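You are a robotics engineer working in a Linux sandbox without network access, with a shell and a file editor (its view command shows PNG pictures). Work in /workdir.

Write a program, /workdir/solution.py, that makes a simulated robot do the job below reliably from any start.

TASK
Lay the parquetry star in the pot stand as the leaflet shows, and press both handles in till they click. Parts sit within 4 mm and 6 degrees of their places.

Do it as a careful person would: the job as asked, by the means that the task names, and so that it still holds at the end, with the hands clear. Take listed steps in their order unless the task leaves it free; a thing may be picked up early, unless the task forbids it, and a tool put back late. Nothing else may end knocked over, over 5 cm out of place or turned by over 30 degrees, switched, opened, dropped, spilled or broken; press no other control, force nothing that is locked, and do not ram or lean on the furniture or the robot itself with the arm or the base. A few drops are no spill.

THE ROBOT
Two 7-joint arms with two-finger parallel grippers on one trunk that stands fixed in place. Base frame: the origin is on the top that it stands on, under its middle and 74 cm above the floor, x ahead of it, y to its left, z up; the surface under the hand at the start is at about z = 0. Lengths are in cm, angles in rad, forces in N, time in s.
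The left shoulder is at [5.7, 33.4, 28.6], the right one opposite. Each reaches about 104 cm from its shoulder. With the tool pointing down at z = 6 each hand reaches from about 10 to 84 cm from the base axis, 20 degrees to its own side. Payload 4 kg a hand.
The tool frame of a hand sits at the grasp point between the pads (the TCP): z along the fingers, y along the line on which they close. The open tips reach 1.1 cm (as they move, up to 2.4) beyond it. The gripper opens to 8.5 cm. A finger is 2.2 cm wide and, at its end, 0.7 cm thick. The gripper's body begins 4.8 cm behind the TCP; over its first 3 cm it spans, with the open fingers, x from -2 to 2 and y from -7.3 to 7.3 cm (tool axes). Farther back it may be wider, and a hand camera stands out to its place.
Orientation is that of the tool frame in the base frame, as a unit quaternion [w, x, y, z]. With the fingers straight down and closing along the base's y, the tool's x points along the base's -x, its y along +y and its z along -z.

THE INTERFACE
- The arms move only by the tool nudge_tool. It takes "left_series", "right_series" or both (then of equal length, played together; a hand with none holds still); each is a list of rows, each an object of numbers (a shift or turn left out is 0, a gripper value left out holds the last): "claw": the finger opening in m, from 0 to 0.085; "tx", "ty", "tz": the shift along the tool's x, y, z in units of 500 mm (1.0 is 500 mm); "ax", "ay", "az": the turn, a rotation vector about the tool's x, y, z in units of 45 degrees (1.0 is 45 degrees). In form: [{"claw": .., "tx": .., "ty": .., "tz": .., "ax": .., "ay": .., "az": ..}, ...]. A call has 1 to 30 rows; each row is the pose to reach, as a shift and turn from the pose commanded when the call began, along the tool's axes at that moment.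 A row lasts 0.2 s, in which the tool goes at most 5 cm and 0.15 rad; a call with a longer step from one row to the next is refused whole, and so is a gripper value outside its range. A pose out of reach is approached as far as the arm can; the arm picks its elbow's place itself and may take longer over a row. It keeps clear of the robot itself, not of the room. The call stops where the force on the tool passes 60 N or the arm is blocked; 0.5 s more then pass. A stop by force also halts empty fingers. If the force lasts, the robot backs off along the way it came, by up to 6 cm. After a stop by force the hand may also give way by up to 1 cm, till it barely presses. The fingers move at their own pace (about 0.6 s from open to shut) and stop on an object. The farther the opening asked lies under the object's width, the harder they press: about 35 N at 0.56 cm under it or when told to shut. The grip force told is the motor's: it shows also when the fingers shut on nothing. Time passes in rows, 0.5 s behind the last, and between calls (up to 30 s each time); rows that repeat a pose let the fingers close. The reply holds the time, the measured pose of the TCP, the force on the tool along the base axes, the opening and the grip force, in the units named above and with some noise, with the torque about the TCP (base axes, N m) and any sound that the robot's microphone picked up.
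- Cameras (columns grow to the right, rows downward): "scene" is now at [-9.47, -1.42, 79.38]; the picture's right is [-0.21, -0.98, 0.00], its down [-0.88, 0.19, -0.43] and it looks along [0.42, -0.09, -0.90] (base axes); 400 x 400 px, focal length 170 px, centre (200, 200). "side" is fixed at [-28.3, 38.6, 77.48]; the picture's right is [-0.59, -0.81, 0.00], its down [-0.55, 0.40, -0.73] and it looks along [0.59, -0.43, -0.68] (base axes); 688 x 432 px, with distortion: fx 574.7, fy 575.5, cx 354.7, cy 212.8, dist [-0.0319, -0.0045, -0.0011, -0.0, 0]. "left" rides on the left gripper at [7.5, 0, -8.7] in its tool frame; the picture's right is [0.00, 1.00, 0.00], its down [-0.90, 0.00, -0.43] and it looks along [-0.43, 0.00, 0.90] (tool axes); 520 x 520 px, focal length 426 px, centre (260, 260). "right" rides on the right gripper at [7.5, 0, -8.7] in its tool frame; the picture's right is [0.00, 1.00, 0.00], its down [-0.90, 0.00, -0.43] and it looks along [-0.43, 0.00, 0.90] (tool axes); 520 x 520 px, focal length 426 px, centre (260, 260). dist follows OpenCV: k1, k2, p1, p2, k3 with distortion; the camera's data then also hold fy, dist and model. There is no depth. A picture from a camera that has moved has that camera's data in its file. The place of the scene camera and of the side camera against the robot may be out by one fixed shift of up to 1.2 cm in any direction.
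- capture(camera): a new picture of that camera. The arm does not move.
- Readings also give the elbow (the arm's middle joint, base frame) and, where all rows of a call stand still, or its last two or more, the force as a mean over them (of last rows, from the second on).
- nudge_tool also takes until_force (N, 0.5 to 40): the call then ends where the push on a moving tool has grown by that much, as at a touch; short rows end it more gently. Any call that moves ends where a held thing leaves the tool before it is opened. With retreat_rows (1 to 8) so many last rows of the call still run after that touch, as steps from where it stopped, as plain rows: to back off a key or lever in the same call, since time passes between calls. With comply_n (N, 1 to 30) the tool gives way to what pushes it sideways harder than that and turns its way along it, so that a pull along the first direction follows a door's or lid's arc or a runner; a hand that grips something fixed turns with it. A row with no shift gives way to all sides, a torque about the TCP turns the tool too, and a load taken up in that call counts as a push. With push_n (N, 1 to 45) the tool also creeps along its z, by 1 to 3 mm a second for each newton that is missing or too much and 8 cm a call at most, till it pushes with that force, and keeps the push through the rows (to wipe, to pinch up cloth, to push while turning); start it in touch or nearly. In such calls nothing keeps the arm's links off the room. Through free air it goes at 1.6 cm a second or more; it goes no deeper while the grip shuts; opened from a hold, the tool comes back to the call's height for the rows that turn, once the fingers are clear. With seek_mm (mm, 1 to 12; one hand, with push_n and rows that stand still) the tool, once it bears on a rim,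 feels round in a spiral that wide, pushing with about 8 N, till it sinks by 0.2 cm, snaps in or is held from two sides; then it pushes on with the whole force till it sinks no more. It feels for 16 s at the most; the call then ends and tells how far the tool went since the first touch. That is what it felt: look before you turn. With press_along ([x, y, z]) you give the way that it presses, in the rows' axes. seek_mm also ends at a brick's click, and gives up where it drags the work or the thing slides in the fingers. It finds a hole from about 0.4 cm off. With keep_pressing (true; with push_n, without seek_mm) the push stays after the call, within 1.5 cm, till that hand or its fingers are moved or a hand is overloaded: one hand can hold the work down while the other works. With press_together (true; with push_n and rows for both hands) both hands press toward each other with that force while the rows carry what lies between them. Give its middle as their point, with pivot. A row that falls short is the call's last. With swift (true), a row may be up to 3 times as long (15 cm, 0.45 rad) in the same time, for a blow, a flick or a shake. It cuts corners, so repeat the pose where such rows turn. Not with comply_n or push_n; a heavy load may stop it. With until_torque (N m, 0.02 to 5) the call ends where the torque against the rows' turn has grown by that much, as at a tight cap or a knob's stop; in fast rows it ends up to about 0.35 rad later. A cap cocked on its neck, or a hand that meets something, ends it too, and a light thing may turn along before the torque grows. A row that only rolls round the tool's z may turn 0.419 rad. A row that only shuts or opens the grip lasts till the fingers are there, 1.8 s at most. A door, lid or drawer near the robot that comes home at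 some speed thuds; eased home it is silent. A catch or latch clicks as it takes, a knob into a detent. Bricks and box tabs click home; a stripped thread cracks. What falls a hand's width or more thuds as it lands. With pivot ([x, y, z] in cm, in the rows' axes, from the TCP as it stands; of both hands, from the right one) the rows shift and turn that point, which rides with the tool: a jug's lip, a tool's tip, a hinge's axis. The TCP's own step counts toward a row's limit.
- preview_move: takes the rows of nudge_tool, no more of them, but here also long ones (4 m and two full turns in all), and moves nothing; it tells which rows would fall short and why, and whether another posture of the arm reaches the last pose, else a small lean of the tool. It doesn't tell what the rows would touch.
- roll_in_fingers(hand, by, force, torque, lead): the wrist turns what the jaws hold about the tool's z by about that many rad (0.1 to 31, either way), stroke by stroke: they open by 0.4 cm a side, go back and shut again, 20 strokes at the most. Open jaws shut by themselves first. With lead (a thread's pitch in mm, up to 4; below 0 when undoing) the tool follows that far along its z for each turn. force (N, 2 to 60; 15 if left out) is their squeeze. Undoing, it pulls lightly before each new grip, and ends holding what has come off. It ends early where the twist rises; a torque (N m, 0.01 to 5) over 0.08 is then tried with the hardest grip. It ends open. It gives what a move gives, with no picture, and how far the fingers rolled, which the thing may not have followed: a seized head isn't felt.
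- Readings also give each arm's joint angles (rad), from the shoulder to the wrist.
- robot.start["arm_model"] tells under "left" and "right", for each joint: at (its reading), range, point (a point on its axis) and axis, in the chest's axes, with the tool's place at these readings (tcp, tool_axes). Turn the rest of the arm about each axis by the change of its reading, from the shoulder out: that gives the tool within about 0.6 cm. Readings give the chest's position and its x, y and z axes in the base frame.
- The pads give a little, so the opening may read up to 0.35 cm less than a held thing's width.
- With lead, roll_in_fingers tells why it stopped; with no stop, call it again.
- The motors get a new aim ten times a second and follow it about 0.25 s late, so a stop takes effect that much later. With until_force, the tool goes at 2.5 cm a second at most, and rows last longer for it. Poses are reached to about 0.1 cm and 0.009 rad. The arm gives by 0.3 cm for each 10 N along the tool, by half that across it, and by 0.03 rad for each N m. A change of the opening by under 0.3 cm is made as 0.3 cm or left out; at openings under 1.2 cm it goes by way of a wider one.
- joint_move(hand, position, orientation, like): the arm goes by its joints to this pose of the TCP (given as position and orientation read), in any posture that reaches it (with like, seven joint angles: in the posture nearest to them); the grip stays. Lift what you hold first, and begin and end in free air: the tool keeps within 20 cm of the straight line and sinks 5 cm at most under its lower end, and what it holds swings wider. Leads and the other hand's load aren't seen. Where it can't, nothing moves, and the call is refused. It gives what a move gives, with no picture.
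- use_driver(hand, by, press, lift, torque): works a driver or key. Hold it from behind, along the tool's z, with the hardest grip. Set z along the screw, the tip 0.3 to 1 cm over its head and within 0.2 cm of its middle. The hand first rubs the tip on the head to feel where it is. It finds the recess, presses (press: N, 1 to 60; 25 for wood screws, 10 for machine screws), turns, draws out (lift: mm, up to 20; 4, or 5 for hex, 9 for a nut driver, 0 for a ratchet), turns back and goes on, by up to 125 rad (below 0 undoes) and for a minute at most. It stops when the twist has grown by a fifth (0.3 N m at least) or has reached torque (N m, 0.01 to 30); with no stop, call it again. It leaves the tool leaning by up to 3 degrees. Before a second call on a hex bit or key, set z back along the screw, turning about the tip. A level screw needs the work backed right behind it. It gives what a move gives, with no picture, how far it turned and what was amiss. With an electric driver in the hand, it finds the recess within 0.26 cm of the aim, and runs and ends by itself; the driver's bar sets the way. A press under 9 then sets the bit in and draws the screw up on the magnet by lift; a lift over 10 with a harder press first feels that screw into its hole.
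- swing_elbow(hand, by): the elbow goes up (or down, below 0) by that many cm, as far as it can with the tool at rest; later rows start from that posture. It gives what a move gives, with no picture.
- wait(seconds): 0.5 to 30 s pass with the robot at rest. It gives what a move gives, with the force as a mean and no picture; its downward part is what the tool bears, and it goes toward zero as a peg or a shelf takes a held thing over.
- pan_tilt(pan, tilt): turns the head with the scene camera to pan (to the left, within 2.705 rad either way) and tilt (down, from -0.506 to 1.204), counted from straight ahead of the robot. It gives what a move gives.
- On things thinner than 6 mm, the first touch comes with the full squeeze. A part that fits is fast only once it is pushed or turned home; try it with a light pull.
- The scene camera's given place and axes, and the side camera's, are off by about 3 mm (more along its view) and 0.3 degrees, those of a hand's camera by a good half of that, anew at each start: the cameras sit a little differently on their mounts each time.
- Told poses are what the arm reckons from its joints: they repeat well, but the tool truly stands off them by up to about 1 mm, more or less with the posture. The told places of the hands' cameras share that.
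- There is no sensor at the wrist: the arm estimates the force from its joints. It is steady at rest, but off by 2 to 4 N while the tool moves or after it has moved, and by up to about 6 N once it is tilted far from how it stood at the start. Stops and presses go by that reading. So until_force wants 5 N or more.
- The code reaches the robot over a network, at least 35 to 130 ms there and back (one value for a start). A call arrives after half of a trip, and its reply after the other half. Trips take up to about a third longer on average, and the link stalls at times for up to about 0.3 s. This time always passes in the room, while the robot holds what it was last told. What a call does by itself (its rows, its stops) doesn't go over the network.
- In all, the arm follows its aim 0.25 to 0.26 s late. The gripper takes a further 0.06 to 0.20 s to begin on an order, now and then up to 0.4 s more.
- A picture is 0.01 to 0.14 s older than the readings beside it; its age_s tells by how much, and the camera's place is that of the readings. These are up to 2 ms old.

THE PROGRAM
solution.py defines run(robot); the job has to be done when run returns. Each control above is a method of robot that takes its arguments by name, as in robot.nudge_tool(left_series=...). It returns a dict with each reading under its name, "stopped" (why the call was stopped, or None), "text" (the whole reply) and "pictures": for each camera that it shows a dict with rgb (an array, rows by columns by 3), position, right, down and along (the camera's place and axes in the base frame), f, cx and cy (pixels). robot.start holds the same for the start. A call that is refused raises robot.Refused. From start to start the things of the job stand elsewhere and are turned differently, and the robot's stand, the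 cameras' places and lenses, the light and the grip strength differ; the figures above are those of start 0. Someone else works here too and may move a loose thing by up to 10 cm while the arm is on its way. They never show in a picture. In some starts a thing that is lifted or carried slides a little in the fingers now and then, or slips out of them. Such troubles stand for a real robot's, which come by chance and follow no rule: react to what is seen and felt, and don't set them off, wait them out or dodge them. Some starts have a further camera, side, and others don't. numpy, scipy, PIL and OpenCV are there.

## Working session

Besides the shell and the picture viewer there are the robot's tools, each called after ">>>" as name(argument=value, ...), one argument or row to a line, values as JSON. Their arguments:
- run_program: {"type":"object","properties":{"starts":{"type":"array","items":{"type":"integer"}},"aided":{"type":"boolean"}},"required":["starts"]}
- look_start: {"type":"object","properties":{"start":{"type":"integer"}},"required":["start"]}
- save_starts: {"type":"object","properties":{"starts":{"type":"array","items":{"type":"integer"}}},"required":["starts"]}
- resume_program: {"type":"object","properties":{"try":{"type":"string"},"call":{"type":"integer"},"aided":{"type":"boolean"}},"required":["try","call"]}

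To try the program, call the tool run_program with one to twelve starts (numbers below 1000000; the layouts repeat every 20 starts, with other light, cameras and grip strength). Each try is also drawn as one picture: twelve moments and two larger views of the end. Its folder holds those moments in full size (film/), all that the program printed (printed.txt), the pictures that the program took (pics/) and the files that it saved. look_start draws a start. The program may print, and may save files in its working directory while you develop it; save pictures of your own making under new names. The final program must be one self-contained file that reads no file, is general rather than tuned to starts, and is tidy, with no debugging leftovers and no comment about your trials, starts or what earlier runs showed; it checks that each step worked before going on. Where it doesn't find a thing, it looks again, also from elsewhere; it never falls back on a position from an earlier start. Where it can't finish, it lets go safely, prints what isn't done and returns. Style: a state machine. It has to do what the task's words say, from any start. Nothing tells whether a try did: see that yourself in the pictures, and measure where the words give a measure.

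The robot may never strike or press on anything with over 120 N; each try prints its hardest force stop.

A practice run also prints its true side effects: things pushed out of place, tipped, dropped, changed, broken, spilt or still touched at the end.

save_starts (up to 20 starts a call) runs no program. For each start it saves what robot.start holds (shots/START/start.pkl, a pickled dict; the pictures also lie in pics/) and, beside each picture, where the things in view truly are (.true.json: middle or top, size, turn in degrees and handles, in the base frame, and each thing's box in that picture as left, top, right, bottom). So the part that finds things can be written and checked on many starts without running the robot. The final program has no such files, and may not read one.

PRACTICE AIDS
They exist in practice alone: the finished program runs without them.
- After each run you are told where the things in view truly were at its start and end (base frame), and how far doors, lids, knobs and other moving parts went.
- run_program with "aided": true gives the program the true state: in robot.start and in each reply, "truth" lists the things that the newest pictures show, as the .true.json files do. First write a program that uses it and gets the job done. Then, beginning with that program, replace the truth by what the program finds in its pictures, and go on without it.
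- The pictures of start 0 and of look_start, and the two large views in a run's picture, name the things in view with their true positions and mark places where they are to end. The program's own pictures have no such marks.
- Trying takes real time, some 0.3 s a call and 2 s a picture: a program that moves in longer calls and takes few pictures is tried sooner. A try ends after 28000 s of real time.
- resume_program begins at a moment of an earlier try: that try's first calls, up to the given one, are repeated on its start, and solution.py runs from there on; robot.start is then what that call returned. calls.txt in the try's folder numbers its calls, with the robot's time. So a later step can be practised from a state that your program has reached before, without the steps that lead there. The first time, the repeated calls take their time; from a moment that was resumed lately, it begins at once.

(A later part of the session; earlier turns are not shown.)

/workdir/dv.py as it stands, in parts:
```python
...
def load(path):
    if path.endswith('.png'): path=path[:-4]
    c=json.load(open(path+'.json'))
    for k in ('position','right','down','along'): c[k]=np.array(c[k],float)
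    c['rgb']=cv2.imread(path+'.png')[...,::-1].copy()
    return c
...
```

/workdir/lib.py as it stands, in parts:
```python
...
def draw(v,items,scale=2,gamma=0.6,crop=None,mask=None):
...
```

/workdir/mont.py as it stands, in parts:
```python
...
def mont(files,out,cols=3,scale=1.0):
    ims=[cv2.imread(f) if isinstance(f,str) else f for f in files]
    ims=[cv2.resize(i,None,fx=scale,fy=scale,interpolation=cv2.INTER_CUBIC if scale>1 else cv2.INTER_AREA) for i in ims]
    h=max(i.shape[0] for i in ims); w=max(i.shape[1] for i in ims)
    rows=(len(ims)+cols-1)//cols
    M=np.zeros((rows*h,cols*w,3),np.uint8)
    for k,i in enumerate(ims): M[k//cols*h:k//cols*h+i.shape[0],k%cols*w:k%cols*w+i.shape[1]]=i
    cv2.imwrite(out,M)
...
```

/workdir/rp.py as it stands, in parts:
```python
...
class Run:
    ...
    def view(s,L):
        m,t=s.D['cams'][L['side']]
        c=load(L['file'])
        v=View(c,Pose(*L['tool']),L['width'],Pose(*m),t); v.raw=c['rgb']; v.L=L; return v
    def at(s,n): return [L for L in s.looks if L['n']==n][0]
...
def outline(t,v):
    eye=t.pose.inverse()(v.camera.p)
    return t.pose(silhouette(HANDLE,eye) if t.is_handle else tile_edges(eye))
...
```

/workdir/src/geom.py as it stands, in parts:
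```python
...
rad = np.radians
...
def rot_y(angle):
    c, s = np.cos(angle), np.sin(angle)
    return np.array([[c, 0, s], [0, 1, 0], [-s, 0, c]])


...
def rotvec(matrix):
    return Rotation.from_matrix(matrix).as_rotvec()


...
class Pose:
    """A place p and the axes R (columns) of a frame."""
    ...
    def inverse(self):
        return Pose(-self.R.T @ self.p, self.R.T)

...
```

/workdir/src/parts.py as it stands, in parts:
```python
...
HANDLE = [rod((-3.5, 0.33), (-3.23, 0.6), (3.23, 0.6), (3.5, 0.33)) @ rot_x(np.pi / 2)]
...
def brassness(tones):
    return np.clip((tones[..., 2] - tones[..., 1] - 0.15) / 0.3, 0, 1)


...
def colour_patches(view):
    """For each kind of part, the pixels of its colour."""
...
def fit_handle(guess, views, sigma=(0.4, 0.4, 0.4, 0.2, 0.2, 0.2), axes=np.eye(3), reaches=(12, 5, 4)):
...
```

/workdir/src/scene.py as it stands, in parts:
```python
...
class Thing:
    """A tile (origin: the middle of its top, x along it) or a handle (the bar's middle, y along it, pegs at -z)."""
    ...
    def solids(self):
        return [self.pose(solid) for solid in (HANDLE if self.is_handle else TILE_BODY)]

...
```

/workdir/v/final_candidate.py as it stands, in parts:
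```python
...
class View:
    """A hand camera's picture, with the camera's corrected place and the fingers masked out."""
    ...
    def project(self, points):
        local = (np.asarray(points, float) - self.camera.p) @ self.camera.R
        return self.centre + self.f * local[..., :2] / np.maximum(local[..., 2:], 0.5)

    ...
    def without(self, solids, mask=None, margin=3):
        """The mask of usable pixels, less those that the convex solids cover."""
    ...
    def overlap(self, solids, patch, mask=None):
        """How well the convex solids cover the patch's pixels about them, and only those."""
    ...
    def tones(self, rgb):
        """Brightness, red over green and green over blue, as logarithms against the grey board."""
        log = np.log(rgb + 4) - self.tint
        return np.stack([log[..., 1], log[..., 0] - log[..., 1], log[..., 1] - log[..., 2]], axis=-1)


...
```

View /workdir/v/a.png

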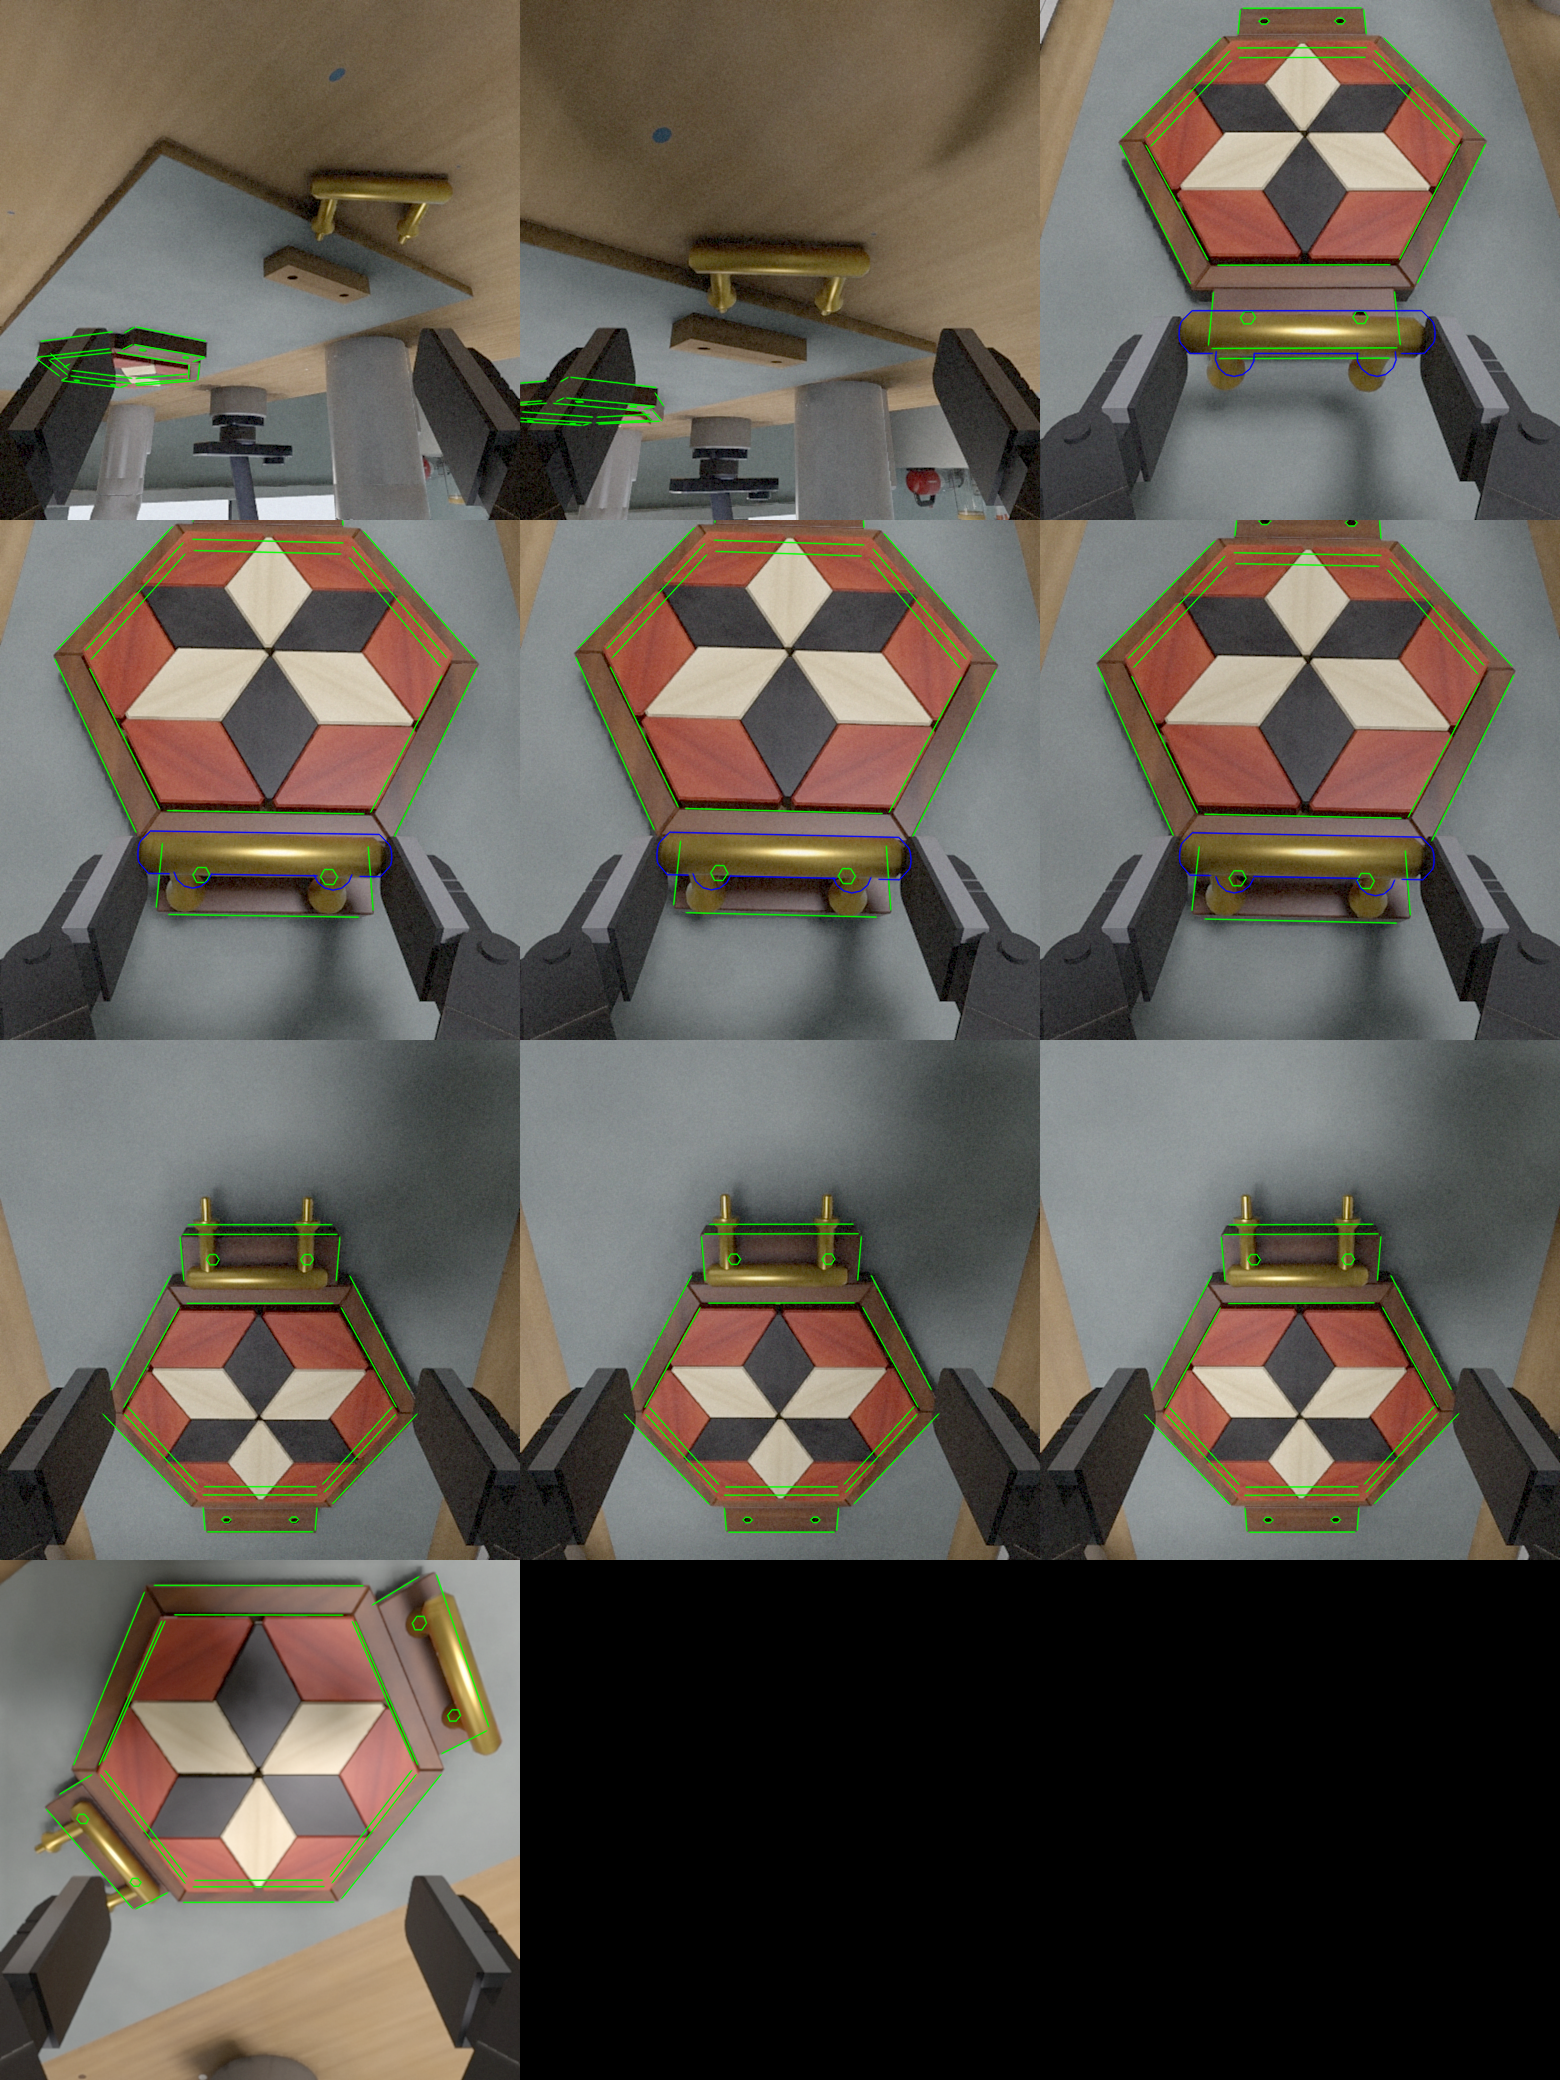

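```bash
cd /workdir && sed -n 142,263p src/parts.py; grep -n "def overlap" -B2 -A16 src/vision.py; grep -n "def without" -A14 src/vision.py
```

```text
def brassness(tones):
    return np.clip((tones[..., 2] - tones[..., 1] - 0.15) / 0.3, 0, 1)


def tile_tones(tones):
    """Where each of the tiles' colours shows."""
    bright, red, yellow = np.moveaxis(tones, -1, 0)
    warm, pink = red + yellow, red - yellow
    return {"red": (pink > 0.36) & (red > 0.42),
            "black": (pink < 0.17) & ((pink > 0.025) & (warm < 0.3) & (bright < 0.4) | (warm < 0.6) & (bright < -1.35)),
            "cream": (pink + warm / 2 < 0.145) & (warm > 0.12) & (abs(pink + 0.14) < 0.16) & (bright > -1.15)}


def colour_patches(view):
    """For each kind of part, the pixels of its colour."""
    patches = {kind: ndimage.binary_opening(ndimage.binary_closing(pixels), np.ones((5, 5)))
               for kind, pixels in tile_tones(view.tones(cv2.blur(view.rgb, (5, 5)))).items()}
    brass = (brassness(view.tones(view.rgb)) > 0.5) & (view.rgb[..., 0] > 25)
    patches["handle"] = ndimage.binary_opening(brass, np.ones((3, 3)))
    return {kind: ndimage.binary_fill_holes(pixels & (view.free > 0)) for kind, pixels in patches.items()}


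def tile_colour(pose, views):
    """The colour of most of the face of a tile at this pose, or None."""
    spots = pose([a * np.append(TILE[0], 0) + b * np.append(TILE[1], 0)
                  for a in np.linspace(-0.7, 0.7, 9) for b in np.linspace(-0.7, 0.7, 9) if abs(a) + abs(b) < 0.75])
    tones = []
    for view in views:
        uv = view.project(spots)
        tones += list(view.tones(view.sample(cv2.blur(view.rgb, (5, 5)), uv))[view.sees(uv)])
    if len(tones) < 10:
        return None
    shares = tile_tones(np.array(tones))
    colour = max(shares, key=lambda name: shares[name].mean())
    return colour if shares[colour].mean() > 0.6 else None


def stands_out(pose, views):
    """Whether a tile at this pose differs from what lies beside it along all the sides that are seen."""
    sides = trimmed(ring(TILE, 0.0), 0.6)
    along = sides[:, 1:] - sides[:, :1]
    spots, out = sides[:, :1] + np.linspace(0, 1, 9)[:, None] * along, np.cross(unit(along), UP)
    contrast = np.full(4, -1.0)
    for view in views:
        inner, outer = (np.hstack([view.project(pose(spots + k * out)) for k in ks]) for ks in ((-.35, -.6), (.25, .5)))
        steps = (view.tones(view.sample(view.rgb, inner)) - view.tones(view.sample(view.rgb, outer))) * [0.3, 1, 1]
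        for k, seen in enumerate(view.sees(inner) & view.sees(outer)):
            if seen.mean() > 0.4:
                contrast[k] = max(contrast[k], np.linalg.norm(np.median(steps[k][seen], axis=0)))
    return np.all(np.abs(contrast) > 0.045)


def tile_guesses(view, z=2.0):
    """Places where the view shows four edges in the shape of a tile."""
    middle = view.back(view.centre, z)
    half = 0.7 * np.linalg.norm(middle - view.camera.p)
    grid = Grid(middle - half, middle + half, 0.15)
    rgb, seen = grid.from_above(view, z)
    seen = cv2.erode(seen.astype(np.uint8), np.ones((3, 3)))[..., None]
    log = np.log(rgb + 20)
    dx, dy = (cv2.Sobel(log, -1, *order, scale=1 / 8) * seen for order in ((0, 1), (1, 0)))
    angles, lines = rad(np.arange(0, 180, 7.5)), []
    for angle in angles:
        c, s = np.cos(angle), np.sin(angle)
        ends = np.round(16 * (10 + 10 * np.array([[s, c], [-s, -c]]))).astype(int).tolist()
        kernel = cv2.line(np.zeros((21, 21), np.uint8), *ends, 255, 1, cv2.LINE_AA, 4).astype(np.float32)
        slope = cv2.filter2D(c * dy - s * dx, -1, kernel / kernel.sum())
        size = np.mean(slope ** 2, axis=-1)
        lines.append(cv2.dilate(size / (size + 0.035 ** 2), np.ones((3, 3))))
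    scores = []
    for k, angle in enumerate(angles):
        sides = []
        for turned in (-4, 4):
            way = heading(angle - rad(7.5 * turned))[:2] * np.linalg.norm(TILE[0] - TILE[1]) / 2
            for shift in (way, -way):
                sides.append(np.roll(lines[(k + turned) % len(lines)], np.round(shift / grid.cell).astype(int), (0, 1)))
        scores.append((np.mean(sides, axis=0) + np.min(sides, axis=0)) / 2)
    return grid.peaks(np.max(scores, axis=0), angles[np.argmax(scores, axis=0)], z, 0.3, 1.2)


def fit_tile(guess, views, resting=False):
    sigma = [0.3, 0.3, 0.06, 0, 0, 0.1] if resting else [0.3, 0.3, 0.4, 0.17, 0.17, 0.1]
    fit = fit_model(guess, views, tile_edges, sigma)
    if fit.pose.R[2, 2] < 0:
        fit.pose = fit.pose @ TILE_FLIP
    return fit


def silhouette(solids, eye):
    """The outline of convex solids as seen from `eye`, as segments with the solids on their left."""
    axes = turn(swing(UP, unit(np.vstack(solids).mean(axis=0) - eye)))

    def flat(points):
        local = (points - eye) @ axes
        return (100 * local[..., :2] / local[..., 2:]).astype(np.float32)

    hulls = [solid[cv2.convexHull(flat(solid), returnPoints=False)[::-1, 0]] for solid in solids]
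    edges = []
    for hull in hulls:
        others = [flat(other) for other in hulls if other is not hull]
        for a, b in ring(hull):
            cuts = np.linspace(a, b, 2 + int(np.linalg.norm(b - a) / 0.6))
            edges += [pair for pair in zip(cuts, cuts[1:]) if all(
                cv2.pointPolygonTest(other, flat(np.mean(pair, axis=0)).tolist(), True) < -0.3 for other in others)]
    return np.array(edges)


def fit_handle(guess, views, sigma=(0.4, 0.4, 0.4, 0.2, 0.2, 0.2), axes=np.eye(3), reaches=(12, 5, 4)):
    images = [brassness(view.tones(view.rgb)) for view in views]

    def find_edges(pose, reach):
        outlines = [silhouette(HANDLE, pose.inverse()(view.camera.p)) for view in views]
        return [Edges(view, pose, outline, reach, image=shown) for view, outline, image in zip(views, outlines, images)
                for shown in ((image, None) if reach > 4 else (None,))]

    return fit_pose(guess, find_edges, sigma, axes, reaches)


def fit_loose_handle(guess, views, resting=False):
    if resting:
        return fit_handle(guess, views, (0.5, 0.5, 0.04, 0, 0, 0.15))
    return fit_handle(guess, views, (0.6, 0.6, 0.6, 0.2, 0.2, 0.2), reaches=(24, 12, 5, 4))
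58-        return mask
59-
60:    def overlap(self, solids, patch, mask=None):
61-        """How well the convex solids cover the patch's pixels about them, and only those."""
62-        outlines = [self.project(solid) for solid in solids]
63-        low, high = (np.clip(end(np.vstack(outlines), axis=0) + rim, 0, patch.shape[::-1]).astype(int)
64-                     for end, rim in ((np.min, -15), (np.max, 15)))
65-        if np.any(high <= low):
66-            return 0.0
67-        window = np.s_[low[1]:high[1], low[0]:high[0]]
68-        covered = np.zeros(patch[window].shape, np.uint8)
69-        for outline in outlines:
70-            cv2.fillConvexPoly(covered, cv2.convexHull(np.clip(outline - low, -3000, 3000).round().astype(np.int32)), 1)
71-        usable = (self.free if mask is None else mask)[window]
72-        return (usable & covered & patch[window]).sum() / max(1, (usable & (covered | patch[window])).sum())
73-
74-    def sample(self, image, uv, mode=cv2.INTER_LINEAR):
75-        grid = np.asarray(uv, np.float32).reshape(-1, uv.shape[-2], 2)
76-        values = cv2.remap(image, grid[..., 0], grid[..., 1], mode)
51:    def without(self, solids, mask=None, margin=3):
52-        """The mask of usable pixels, less those that the convex solids cover."""
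53-        mask = (self.free if mask is None else mask).copy()
54-        for solid in solids:
55-            hull = cv2.convexHull(np.clip(self.project(solid), -3000, 3000).round().astype(np.int32))
56-            cv2.fillConvexPoly(mask, hull, 0)
57-            cv2.polylines(mask, [hull], True, 0, max(1, 2 * margin))
58-        return mask
59-
60-    def overlap(self, solids, patch, mask=None):
61-        """How well the convex solids cover the patch's pixels about them, and only those."""
62-        outlines = [self.project(solid) for solid in solids]
63-        low, high = (np.clip(end(np.vstack(outlines), axis=0) + rim, 0, patch.shape[::-1]).astype(int)
64-                     for end, rim in ((np.min, -15), (np.max, 15)))
65-        if np.any(high <= low):
```

```bash
cd /workdir && cat > w7.py <<'E'
from rp import *
R=Run('041_start606')
ims=[]
for n in (542,546):
    L=R.at(n); v=R.view(L); T=Pose(*L['tool']); taken=Pose(*L['taken'])
    patch=colour_patches(v)['handle']
    B=brassness(v.tones(v.rgb))
    for a in (-30,-20,-10,0,10,20,30):
        g=T@Pose(taken.p,rot_y(rad(a))@taken.R)
        f=fit_handle(g,[v],(0.1,0.03,0.04,0.008,0.1,0.008),T.R,(10,5,3))
        h=T.inverse()@f.pose
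        print(n,a,'->',np.degrees(rotvec(h.R@taken.R.T)),h.p-taken.p,f'match {f.match:.2f} n {f.count} overlap {v.overlap(Thing("handle",f.pose).solids(),patch):.3f}')
        if a in(-10,0): ims.append(draw(v,[(outline(Thing('handle',f.pose),v),(255,0,0))],scale=2,crop=(f.pose.p,280)))
    u=(v.project(f.pose.p)*2).astype(int)
    ims.append(np.dstack([cv2.resize((B*255).astype(np.uint8),None,fx=2,fy=2)[u[1]-280:u[1]+280,u[0]-280:u[0]+280]]*3))
mont(ims,'v/a.png',3)
E
python w7.py
```

```text
542 -30 -> [ -0.24 -21.85   0.98] [-0.11 -0.03 -0.01] match 0.48 n 58 overlap 0.722
542 -20 -> [  0.1  -19.39   1.25] [-0.13 -0.07  0.03] match 0.49 n 56 overlap 0.754
542 -10 -> [ -0.56 -18.76   0.98] [-0.14 -0.01  0.04] match 0.45 n 57 overlap 0.742
542 0 -> [-0.05  5.71  0.98] [-0.13 -0.03  0.03] match 0.66 n 33 overlap 0.766
542 10 -> [-0.59  7.82  0.74] [-0.12 -0.    0.03] match 0.75 n 30 overlap 0.775
542 20 -> [-0.24 27.32  0.73] [-0.12 -0.03  0.01] match 0.55 n 34 overlap 0.746
542 30 -> [-0.65 37.15  0.21] [-0.1   0.01  0.01] match 0.64 n 41 overlap 0.680
546 -30 -> [  0.42 -22.17   1.49] [-0.17 -0.06  0.01] match 0.62 n 58 overlap 0.740
546 -20 -> [  0.49 -12.78   1.6 ] [-0.19 -0.15  0.03] match 0.80 n 46 overlap 0.833
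546 -10 -> [  0.4  -10.66   1.68] [-0.17 -0.16  0.01] match 0.80 n 45 overlap 0.843
546 0 -> [-0.23  5.35  1.38] [-0.15 -0.05 -0.01] match 0.78 n 30 overlap 0.767
546 10 -> [-0.66  8.06  0.75] [-0.17 -0.01  0.02] match 0.75 n 31 overlap 0.779
546 20 -> [-0.44 21.42  0.74] [-0.16 -0.02 -0.01] match 0.86 n 24 overlap 0.784
546 30 -> [-0.43 33.72  0.92] [-0.16 -0.03  0.  ] match 0.67 n 38 overlap 0.719
```

View /workdir/v/a.png

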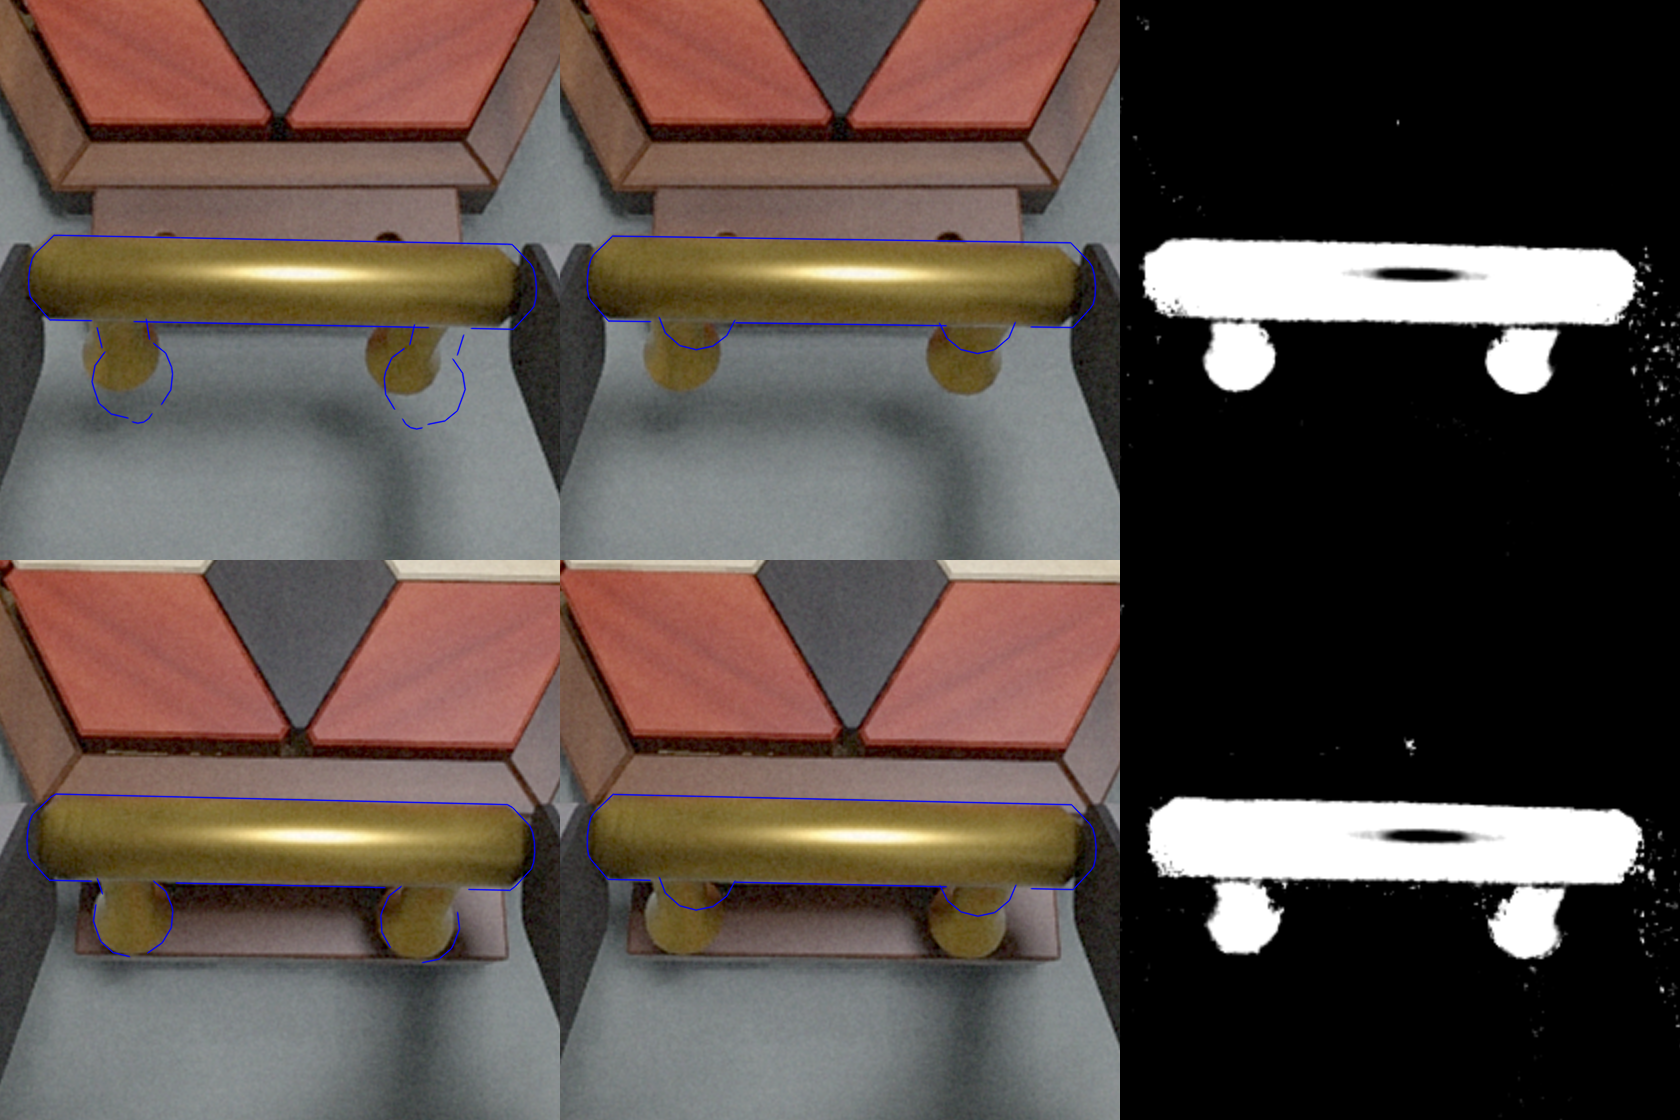

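```bash
cd /workdir && grep -B4 "align>" runs/041_start606/log.txt | grep -A4 "right w" | grep "align>" | cut -c1-120 | head -8; cat > mk_held.py <<'E'
from rp import *
S=[]
for d in sorted(glob.glob('runs/0[234]*_start*')):
    if not os.path.exists(d+'/looks.pkl'): continue
    try: R=Run(os.path.basename(d))
    except Exception as e: continue
    for L in R.looks:
        if L['state'] in('align','insert','put_aside') and L['kind']=='handle' and L['width']<8:
            S.append(dict(run=os.path.basename(d),L=L,cam=R.D['cams'][L['side']]))
pickle.dump(S,open('held.pkl','wb')); print(len(S), sum(bool(s['L']['truth']) for s in S))
E
python mk_held.py; nproc
cat > held.py <<'E'
from rp import *
from multiprocessing import Pool
S=pickle.load(open('held.pkl','rb'))
def view(s):
    L=s['L']; m,t=s['cam']; c=load(L['file']); v=View(c,Pose(*L['tool']),L['width'],Pose(*m),t); v.raw=c['rgb']; return v
def old(s):
    v=view(s); L=s['L']; taken=Pose(*L.get('taken',L['hold'])); g=v.tool@taken
    best=fit_handle(g,[v],(0.1,0.03,0.04,0.008,0.1,0.008),v.tool.R,(10,5,3))
    slid=fit_handle(g,[v],(0.4,0.04,0.3,0.015,0.15,0.01),v.tool.R,(30,12,5,3))
    if slid.match>max(.55,best.match+.15): best=slid
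    h=v.tool.inverse()@best.pose
    patch=colour_patches(v)['handle']
    legs=v.overlap([best.pose(x) for x in HANDLE[1:]],patch,v.without([best.pose(HANDLE[0])]))
    return best.match,v.overlap(Thing('handle',best.pose).solids(),patch),legs,h.p-taken.p,np.degrees(rotvec(h.R@taken.R.T))
if __name__=='__main__':
    r=Pool(4).map(old,S); pickle.dump(r,open('held_old.pkl','wb'))
    for grp in (True,False):
        k=[i for i,s in enumerate(S) if (s['L']['width']>5 and s['L']['state']!='put_aside')==grp]
        print(len(k),'match',np.percentile([r[i][0] for i in k],[0,5,25,50]),'overlap',np.percentile([r[i][1] for i in k],[0,5,25,50]),'legs',np.percentile([r[i][2] for i in k],[0,5,25,50]))
        for i in sorted(k,key=lambda i:r[i][2])[:14 if grp else 4]: print(i,S[i]['run'],S[i]['L']['n'],S[i]['L']['state'],'%.2f %.2f %.2f'%r[i][:3],r[i][3],r[i][4])
E
OMP_NUM_THREADS=1 python held.py
```

```text
  54   103s align>lay  hold [0.09 0.   0.03] [-0.28  0.87 -0.21] stand [ 27.05 -14.97   2.57] 0.2 cpu 0.1
  85   142s align>lay  hold [-0.05 -0.01  0.08] [ 0.41  0.71 -0.24] stand [ 27.   -14.99   2.59] 0.1 cpu 0.1
 243   353s align>lay  hold [-0.   -0.    0.04] [-0.01  0.38  0.13] stand [ 27.04 -14.96   2.58] 0.1 cpu 0.1
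 359   511s align>lay  hold [-0.01  0.01 -0.02] [0.36 0.78 0.15] stand [ 27.09 -14.99   2.57] 0.0 cpu 0.1
 394   555s align>lay  hold [ 0.05  0.02 -0.03] [-0.19  0.92  0.08] stand [ 27.08 -14.96   2.56] -0.2 cpu 0.1
 498   688s align>lay  hold [ 0.04 -0.01  0.04] [0.28 0.87 0.02] stand [ 27.02 -15.     2.59] -0.0 cpu 0.1
 541   743s align>insert  hold [-0.1  -0.03  0.04] [-0.05  5.71  0.98] stand [ 27.08 -14.95   2.58] 0.0 cpu 0.2
222 183
2
154 match [0.66 0.73 0.89 0.92] overlap [0.76 0.8  0.87 0.89] legs [0.16 0.26 0.78 0.81]
153 037_start602 650 insert 0.73 0.79 0.16 [ 0.27 -0.04  0.08] [0.26 0.09 0.31]
154 037_start602 655 insert 0.79 0.80 0.17 [ 0.25 -0.03  0.09] [ 0.38 -0.36 -0.25]
189 041_start606 562 insert 0.78 0.77 0.18 [-0.14  0.01  0.02] [-0.74  6.98  0.99]
151 037_start602 630 insert 0.75 0.81 0.22 [ 0.26 -0.05  0.07] [ 0.33 -0.34  0.25]
152 037_start602 641 insert 0.74 0.80 0.23 [ 0.22 -0.05  0.08] [0.34 0.06 0.31]
187 041_start606 546 insert 0.78 0.77 0.24 [-0.15 -0.05 -0.01] [-0.23  5.35  1.38]
150 037_start602 622 insert 0.74 0.82 0.25 [ 0.24 -0.04  0.08] [ 0.28 -0.21  0.2 ]
186 041_start606 542 align 0.66 0.77 0.26 [-0.13 -0.03  0.03] [-0.05  5.71  0.98]
188 041_start606 557 insert 0.71 0.76 0.26 [-0.15  0.01 -0.01] [-0.65  3.62  0.84]
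111 033_start526 583 insert 0.71 0.79 0.34 [-0.15  0.03 -0.02] [-0.44  2.73  0.27]
112 033_start526 588 insert 0.72 0.80 0.39 [-0.1   0.02 -0.01] [-0.61  1.96  0.11]
114 033_start526 607 insert 0.71 0.81 0.41 [-0.14  0.04 -0.02] [-0.52  1.14  0.22]
113 033_start526 596 insert 0.66 0.80 0.41 [-0.17  0.03  0.01] [-0.64  0.91  0.25]
110 033_start526 579 align 0.73 0.79 0.42 [-0.06 -0.   -0.03] [-0.19  0.51  0.25]
68 match [0.73 0.78 0.84 0.89] overlap [0.6  0.69 0.77 0.83] legs [0.53 0.69 0.78 0.87]
220 041_start629 635 put_aside 0.85 0.60 0.53 [-0.06 -0.01 -0.02] [ 0.01  0.8  -0.02]
123 033_start557 243 put_aside 0.81 0.87 0.64 [-0.11 -0.04  0.03] [0.1  4.04 0.31]
69 025_start326 570 put_aside 0.80 0.64 0.69 [-0.12 -0.    0.03] [0.22 0.12 0.33]
12 022_start309 577 put_aside 0.94 0.72 0.69 [-0.01  0.02  0.01] [-0.04  0.65  0.32]
```

```bash
cd /workdir && cat > held2.py <<'E'
from held import *
def fit_held(guess, view, dbg=False):
    patch = colour_patches(view)["handle"]
    def overlap(pose): return view.overlap([pose(s) for s in HANDLE], patch)
    def turned(p): return max((Pose(p, guess.R @ rot_y(a)) for a in rad(np.arange(-45, 46, 2.5))), key=overlap)
    near = fit_handle(guess, [view], (0.1,0.03,0.04,0.008,0.1,0.008), view.tool.R, (10,5,3))
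    bar = fit_handle(guess, [view], (0.4,0.04,0.3,0.015,0.15,0.01), view.tool.R, (30,12,5,3))
    start = turned(max((near.pose,bar.pose),key=overlap).p)
    a = fit_handle(Pose(guess.p,start.R), [view], (0.1,0.03,0.04,0.008,0.04,0.008), view.tool.R, (10,5,3))
    b = fit_handle(start, [view], (0.15,0.1,0.15,0.04,0.04,0.02), view.tool.R, (12,5,3))
    return [(f, overlap(f.pose)) for f in (near,bar,a,b)]
def new(s):
    v=view(s); L=s['L']; taken=Pose(*L.get('taken',L['hold'])); g=v.tool@taken
    out=[]
    T=[t for t in L['truth'] if 'handle' in t['name']]
    t=min(T,key=lambda t:np.linalg.norm(g([0,0,-1.7])-t['centre'])) if T else None
    for f,o in fit_held(g,v):
        h=v.tool.inverse()@f.pose
        out.append((f.match,o,h.p-taken.p,np.degrees(rotvec(h.R@taken.R.T)), f.pose([0,0,-1.7])-t['centre'] if t else np.full(3,np.nan), np.degrees(f.pose.tilt)-t['tilt'] if t else np.nan,np.degrees(f.pose.tilt)))
    return out
if __name__=='__main__':
    r=Pool(2).map(new,S); pickle.dump(r,open('held_new.pkl','wb'))
E
time OMP_NUM_THREADS=1 python held2.py; cat > held3.py <<'E'
from held import *
r=pickle.load(open('held_new.pkl','rb')); o=pickle.load(open('held_old.pkl','rb'))
k=[i for i,s in enumerate(S) if s['L']['width']>5 and s['L']['state']!='put_aside']
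good=[i for i in k if o[i][2]>.7 and S[i]['L']['truth']]
for j,name in enumerate(('near','bar','a','b')):
    print(name,'match',np.percentile([r[i][j][0] for i in good],[0,5,50]),'ov',np.percentile([r[i][j][1] for i in good],[0,5,50]),'err sd',np.nanstd([r[i][j][4] for i in good],axis=0),'tilt',np.nanpercentile([abs(r[i][j][5]) for i in good],[50,90,100]))
print('b-a score on good',np.percentile([r[i][3][0]+2*r[i][3][1]-r[i][2][0]-2*r[i][2][1] for i in good],[0,50,90,97,100]))
for i in k:
    if o[i][2]<.7:
        print(i,S[i]['run'],S[i]['L']['n'],S[i]['L']['state'])
        for j in (0,2,3): x=r[i][j]; print('    ',j,'%.2f %.2f'%x[:2],x[2],x[3],x[4],'%.1f'%x[5])
E
python held3.py | head -90
```

```text
near match [0.67 0.85 0.92] ov [0.58 0.85 0.89] err sd [0.07 0.08 0.07] tilt [ 0.33  0.85 10.07]
bar match [0.82 0.86 0.92] ov [0.83 0.86 0.89] err sd [0.07 0.07 0.05] tilt [0.34 0.69 1.1 ]
a match [0.63 0.85 0.92] ov [0.59 0.86 0.89] err sd [0.07 0.06 0.07] tilt [0.32 0.74 5.37]
b match [0.81 0.85 0.92] ov [0.83 0.86 0.89] err sd [0.08 0.07 0.06] tilt [0.3  0.68 1.14]
b-a score on good [-0.05  0.    0.04  0.06  0.89]
32 022_start319 710 align
     0 0.92 0.89 [ 0.24 -0.03  0.06] [0.17 1.7  0.5 ] [-0.05  0.01 -0.  ] -0.1
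     2 0.92 0.89 [ 0.24 -0.03  0.06] [0.18 1.72 0.49] [-0.05  0.01 -0.  ] -0.1
     3 0.91 0.90 [ 0.22 -0.04  0.1 ] [0.17 1.52 0.53] [-0.05  0.02 -0.04] -0.3
39 023_start303 630 align
     0 0.95 0.83 [ 0.01 -0.01  0.02] [ 0.21  2.08 -0.02] [-0.03 -0.06 -0.07] -0.1
     2 0.95 0.83 [ 0.01 -0.01  0.02] [ 0.21  2.09 -0.02] [-0.03 -0.06 -0.07] -0.1
     3 0.95 0.83 [-0.   -0.    0.04] [0.3  1.99 0.04] [-0.03 -0.07 -0.09] -0.2
95 027_start412 549 align
     0 0.94 0.88 [-0.07  0.04  0.02] [-0.46 -0.93  0.01] [-0.1  -0.02 -0.05] -0.1
     2 0.94 0.88 [-0.07  0.04  0.02] [-0.46 -0.92  0.01] [-0.1  -0.02 -0.05] -0.2
     3 0.94 0.88 [-0.08  0.05  0.03] [-0.37 -0.99  0.1 ] [-0.1  -0.02 -0.06] -0.1
110 033_start526 579 align
     0 0.73 0.79 [-0.06 -0.   -0.03] [-0.19  0.51  0.25] [-0.09 -0.38  0.1 ] -9.6
     2 0.89 0.85 [-0.09 -0.01  0.01] [  0.2  -10.19   0.46] [-0.07 -0.08  0.08] 0.4
     3 0.86 0.85 [-0.11  0.03  0.04] [  1.05 -10.34   0.95] [-0.08 -0.09  0.05] 0.6
111 033_start526 583 insert
     0 0.71 0.79 [-0.15  0.03 -0.02] [-0.44  2.73  0.27] [-0.08 -0.39  0.1 ] -8.1
     2 0.87 0.85 [-0.16  0.03  0.01] [-0.4  -9.76  0.42] [-0.08 -0.04  0.1 ] 0.6
     3 0.83 0.85 [-0.21  0.04  0.08] [ -0.27 -10.02   0.74] [-0.08 -0.05  0.01] 0.8
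112 033_start526 588 insert
     0 0.72 0.80 [-0.1   0.02 -0.01] [-0.61  1.96  0.11] [-0.03 -0.38  0.11] -11.2
     2 0.86 0.86 [-0.12  0.03  0.01] [-0.37 -9.37  0.07] [-0.04 -0.05  0.12] 0.1
     3 0.84 0.86 [-0.14  0.04  0.04] [-0.21 -9.5   0.19] [-0.05 -0.05  0.09] 0.2
113 033_start526 596 insert
     0 0.66 0.80 [-0.17  0.03  0.01] [-0.64  0.91  0.25] [-0.02 -0.32  0.07] -11.0
     2 0.89 0.86 [-0.17  0.02  0.01] [-0.26 -9.99  0.31] [-0.    0.01  0.1 ] -0.1
     3 0.82 0.86 [-0.23  0.07  0.09] [  0.28 -10.56   0.96] [-0.02 -0.01  0.01] 0.5
114 033_start526 607 insert
     0 0.71 0.81 [-0.14  0.04 -0.02] [-0.52  1.14  0.22] [-0.08 -0.35  0.06] -10.8
     2 0.91 0.86 [-0.15  0.03 -0.02] [ -0.24 -10.32   0.13] [-0.08 -0.02  0.08] 0.3
     3 0.90 0.87 [-0.16  0.07  0.01] [  0.31 -10.6    0.7 ] [-0.1  -0.02  0.06] 0.6
137 037_start554 491 align
     0 0.92 0.89 [-0.01 -0.05 -0.05] [ 0.7  -0.13  0.17] [-0.09  0.13 -0.13] 0.4
     2 0.92 0.89 [-0.   -0.05 -0.05] [ 0.71 -0.1   0.17] [-0.09  0.13 -0.12] 0.4
     3 0.92 0.88 [ 0.04 -0.07 -0.11] [0.45 0.09 0.02] [-0.1   0.11 -0.06] 0.3
138 037_start554 503 align
     0 0.92 0.91 [ 0.03 -0.02 -0.01] [ 0.34 -0.05  0.03] [ 0.01  0.16 -0.04] 0.3
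     2 0.91 0.91 [ 0.03 -0.02 -0.02] [ 0.34 -0.03  0.03] [ 0.01  0.16 -0.04] 0.4
     3 0.91 0.90 [ 0.04 -0.03 -0.04] [ 0.32  0.05 -0.01] [ 0.01  0.16 -0.01] 0.5
145 037_start601 562 align
     0 0.94 0.87 [-0.05 -0.04  0.04] [-0.01 -0.82  0.35] [-0.08 -0.13 -0.03] -0.2
     2 0.94 0.87 [-0.05 -0.04  0.04] [-0.02 -0.77  0.35] [-0.08 -0.13 -0.03] -0.2
     3 0.94 0.87 [-0.07 -0.06  0.07] [-0.4  -0.93  0.11] [-0.09 -0.12 -0.07] -0.1
150 037_start602 622 insert
     0 0.74 0.82 [ 0.24 -0.04  0.08] [ 0.28 -0.21  0.2 ] [-0.08  0.12  0.08] -0.5
     2 0.55 0.86 [ 0.24 -0.03  0.08] [-0.11 20.24  0.14] [-0.05  0.72  0.18] 19.6
     3 0.82 0.89 [ 0.09 -0.02  0.34] [ 0.31 20.7   0.11] [-0.04  0.85 -0.09] 20.0
151 037_start602 630 insert
     0 0.75 0.81 [ 0.26 -0.05  0.07] [ 0.33 -0.34  0.25] [0.   0.15 0.1 ] -0.7
     2 0.62 0.87 [ 0.26 -0.05  0.07] [-0.04 17.94  0.22] [0.02 0.68 0.18] 17.0
     3 0.80 0.88 [ 0.1  -0.04  0.37] [ 0.32 16.65  0.22] [ 0.03  0.78 -0.14] 15.7
152 037_start602 641 insert
     0 0.74 0.80 [ 0.22 -0.05  0.08] [0.34 0.06 0.31] [-0.06  0.06  0.07] -0.6
     2 0.66 0.86 [ 0.21 -0.05  0.08] [-0.11 20.19  0.19] [-0.03  0.64  0.17] 19.5
     3 0.77 0.88 [-0.07 -0.13  0.56] [ 0.73 19.99  0.41] [-0.13  0.85 -0.35] 19.3
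153 037_start602 650 insert
     0 0.73 0.79 [ 0.27 -0.04  0.08] [0.26 0.09 0.31] [-0.09  0.12  0.1 ] -0.9
     2 0.48 0.85 [ 0.27 -0.04  0.07] [-0.23 20.41  0.32] [-0.06  0.71  0.22] 19.4
     3 0.93 0.87 [ 0.09 -0.03  0.39] [ 0.45 20.68  0.34] [-0.06  0.86 -0.12] 19.6
154 037_start602 655 insert
     0 0.79 0.80 [ 0.25 -0.03  0.09] [ 0.38 -0.36 -0.25] [-0.01  0.16  0.09] -0.4
     2 0.82 0.87 [ 0.24 -0.04  0.13] [ 0.43 18.09 -0.21] [-0.02  0.72  0.13] 17.0
     3 0.93 0.88 [ 0.12 -0.01  0.32] [ 0.67 16.91 -0.11] [ 0.01  0.76 -0.09] 15.8
180 040_start554 132 align
     0 0.94 0.85 [0.07 0.   0.02] [ 0.06  0.18 -0.15] [0.03 0.12 0.03] 0.2
     2 0.92 0.85 [0.08 0.01 0.02] [ 0.09  0.21 -0.14] [0.03 0.12 0.03] 0.3
     3 0.94 0.85 [0.07 0.   0.03] [ 0.04  0.16 -0.18] [0.03 0.13 0.01] 0.2
186 041_start606 542 align
     0 0.66 0.77 [-0.13 -0.03  0.03] [-0.05  5.71  0.98] [nan nan nan] nan
     2 0.80 0.78 [-0.11 -0.03  0.02] [-0.36 18.01  0.56] [nan nan nan] nan
     3 0.71 0.83 [-0.62  0.04  0.73] [-0.76 17.21  0.91] [nan nan nan] nan
187 041_start606 546 insert
     0 0.78 0.77 [-0.15 -0.05 -0.01] [-0.23  5.35  1.38] [nan nan nan] nan
     2 0.86 0.79 [-0.16 -0.02 -0.  ] [-0.45 17.67  0.74] [nan nan nan] nan
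     3 0.84 0.83 [-0.37 -0.1   0.29] [-0.64 17.22  1.12] [nan nan nan] nan
188 041_start606 557 insert
     0 0.71 0.76 [-0.15  0.01 -0.01] [-0.65  3.62  0.84] [nan nan nan] nan
     2 0.90 0.80 [-0.15 -0.01  0.  ] [-0.55 17.8   0.83] [nan nan nan] nan
     3 0.84 0.82 [-0.31 -0.14  0.22] [-0.17 17.19  1.38] [nan nan nan] nan
189 041_start606 562 insert
     0 0.78 0.77 [-0.14  0.01  0.02] [-0.74  6.98  0.99] [nan nan nan] nan
     2 0.79 0.79 [-0.13 -0.01 -0.  ] [-0.36 15.71  0.66] [nan nan nan] nan
     3 0.79 0.82 [-0.36 -0.12  0.33] [-0.89 14.61  0.92] [nan nan nan] nan
real	1m1.872s
user	1m53.771s
sys	0m3.589s
```

```bash
cd /workdir && cat > w7.py <<'E'
from held2 import *
ims=[]
for i in (150,153,110,187):
    s=S[i]; v=view(s); L=s['L']; g=v.tool@Pose(*L['taken'])
    F=fit_held(g,v); P=g.p
    for j in (0,3): ims.append(draw(v,[(outline(Thing('handle',F[j][0].pose),v),(255,0,0))],scale=1.8,crop=(P,260))[130:390])
    u=(v.project(P)*1.8).astype(int)
    ims.append(np.dstack([cv2.resize((colour_patches(v)['handle']*255).astype(np.uint8),None,fx=1.8,fy=1.8)[u[1]-130:u[1]+130,u[0]-260:u[0]+260]]*3))
mont(ims,'v/a.png',3)
E
python w7.py; grep -A14 "^ 61[0-9].*align" runs/037_start602/log.txt | cut -c1-200
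```

```text
 612   874s carry>align  cpu 0.1
 615   874s align>insert err [-0.05  0.07  0.04] yaw 0.2 tilt 0.6/1 hold [ 0.27 -0.05  0.12] [ 0.35 -0.35  0.28] stand [26.74 -4.76  2.56] -1.0 cpu 0.3
 616   913s insert>withdraw  hold [ 0.28 -0.03  0.13] [ 0.38 -0.36 -0.25] stand [26.74 -4.76  2.56] -1.0 cpu 1.0
    [620] nudge_tool stopped=stopped in row 4 (left hand): the force on the tool changed by as much as was asked; the commanded pose now lies on the row's line, as far along as the tool got heard=None
    [628] nudge_tool stopped=stopped in row 4 (left hand): the force on the tool changed by as much as was asked; the commanded pose now lies on the row's line, as far along as the tool got heard=None
    [639] nudge_tool stopped=stopped in row 4 (left hand): the force on the tool changed by as much as was asked; the commanded pose now lies on the row's line, as far along as the tool got heard=None
    [648] nudge_tool stopped=stopped in row 4 (left hand): the force on the tool changed by as much as was asked; the commanded pose now lies on the row's line, as far along as the tool got heard=None
    [653] nudge_tool stopped=stopped in row 5 (left hand): the force on the tool changed by as much as was asked; the commanded pose now lies on the row's line, as far along as the tool got heard=None
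    [664] nudge_tool stopped=stopped in row 5 (left hand): the force on the tool changed by as much as was asked; the commanded pose now lies on the row's line, as far along as the tool got heard=None
 664   914s withdraw>align  cpu 0.0
 665   914s align>insert err [-0.08  0.13  0.09] yaw 0.0 tilt 0.7/1 hold [ 0.29 -0.04  0.12] [ 0.72 -0.01 -0.11] stand [26.92 -4.83  2.61] 0.1 cpu 0.2
 666   920s insert>choose  hold [ 0.29 -0.04  0.12] [ 0.72 -0.01 -0.11] stand [26.92 -4.83  2.61] 0.1 cpu 0.0
 670   920s choose>press  cpu 0.0
 670   937s press>choose  cpu 0.2
    [676] nudge_tool stopped=stopped in row 9 (left hand): the force on the tool changed by as much as was asked; the commanded pose now lies on the row's line, as far along as the tool got heard=None
    [680] nudge_tool stopped=None heard=snap F=[-1.0, 4.3, 18.7] [0.3, 0.9, -0.4]
```

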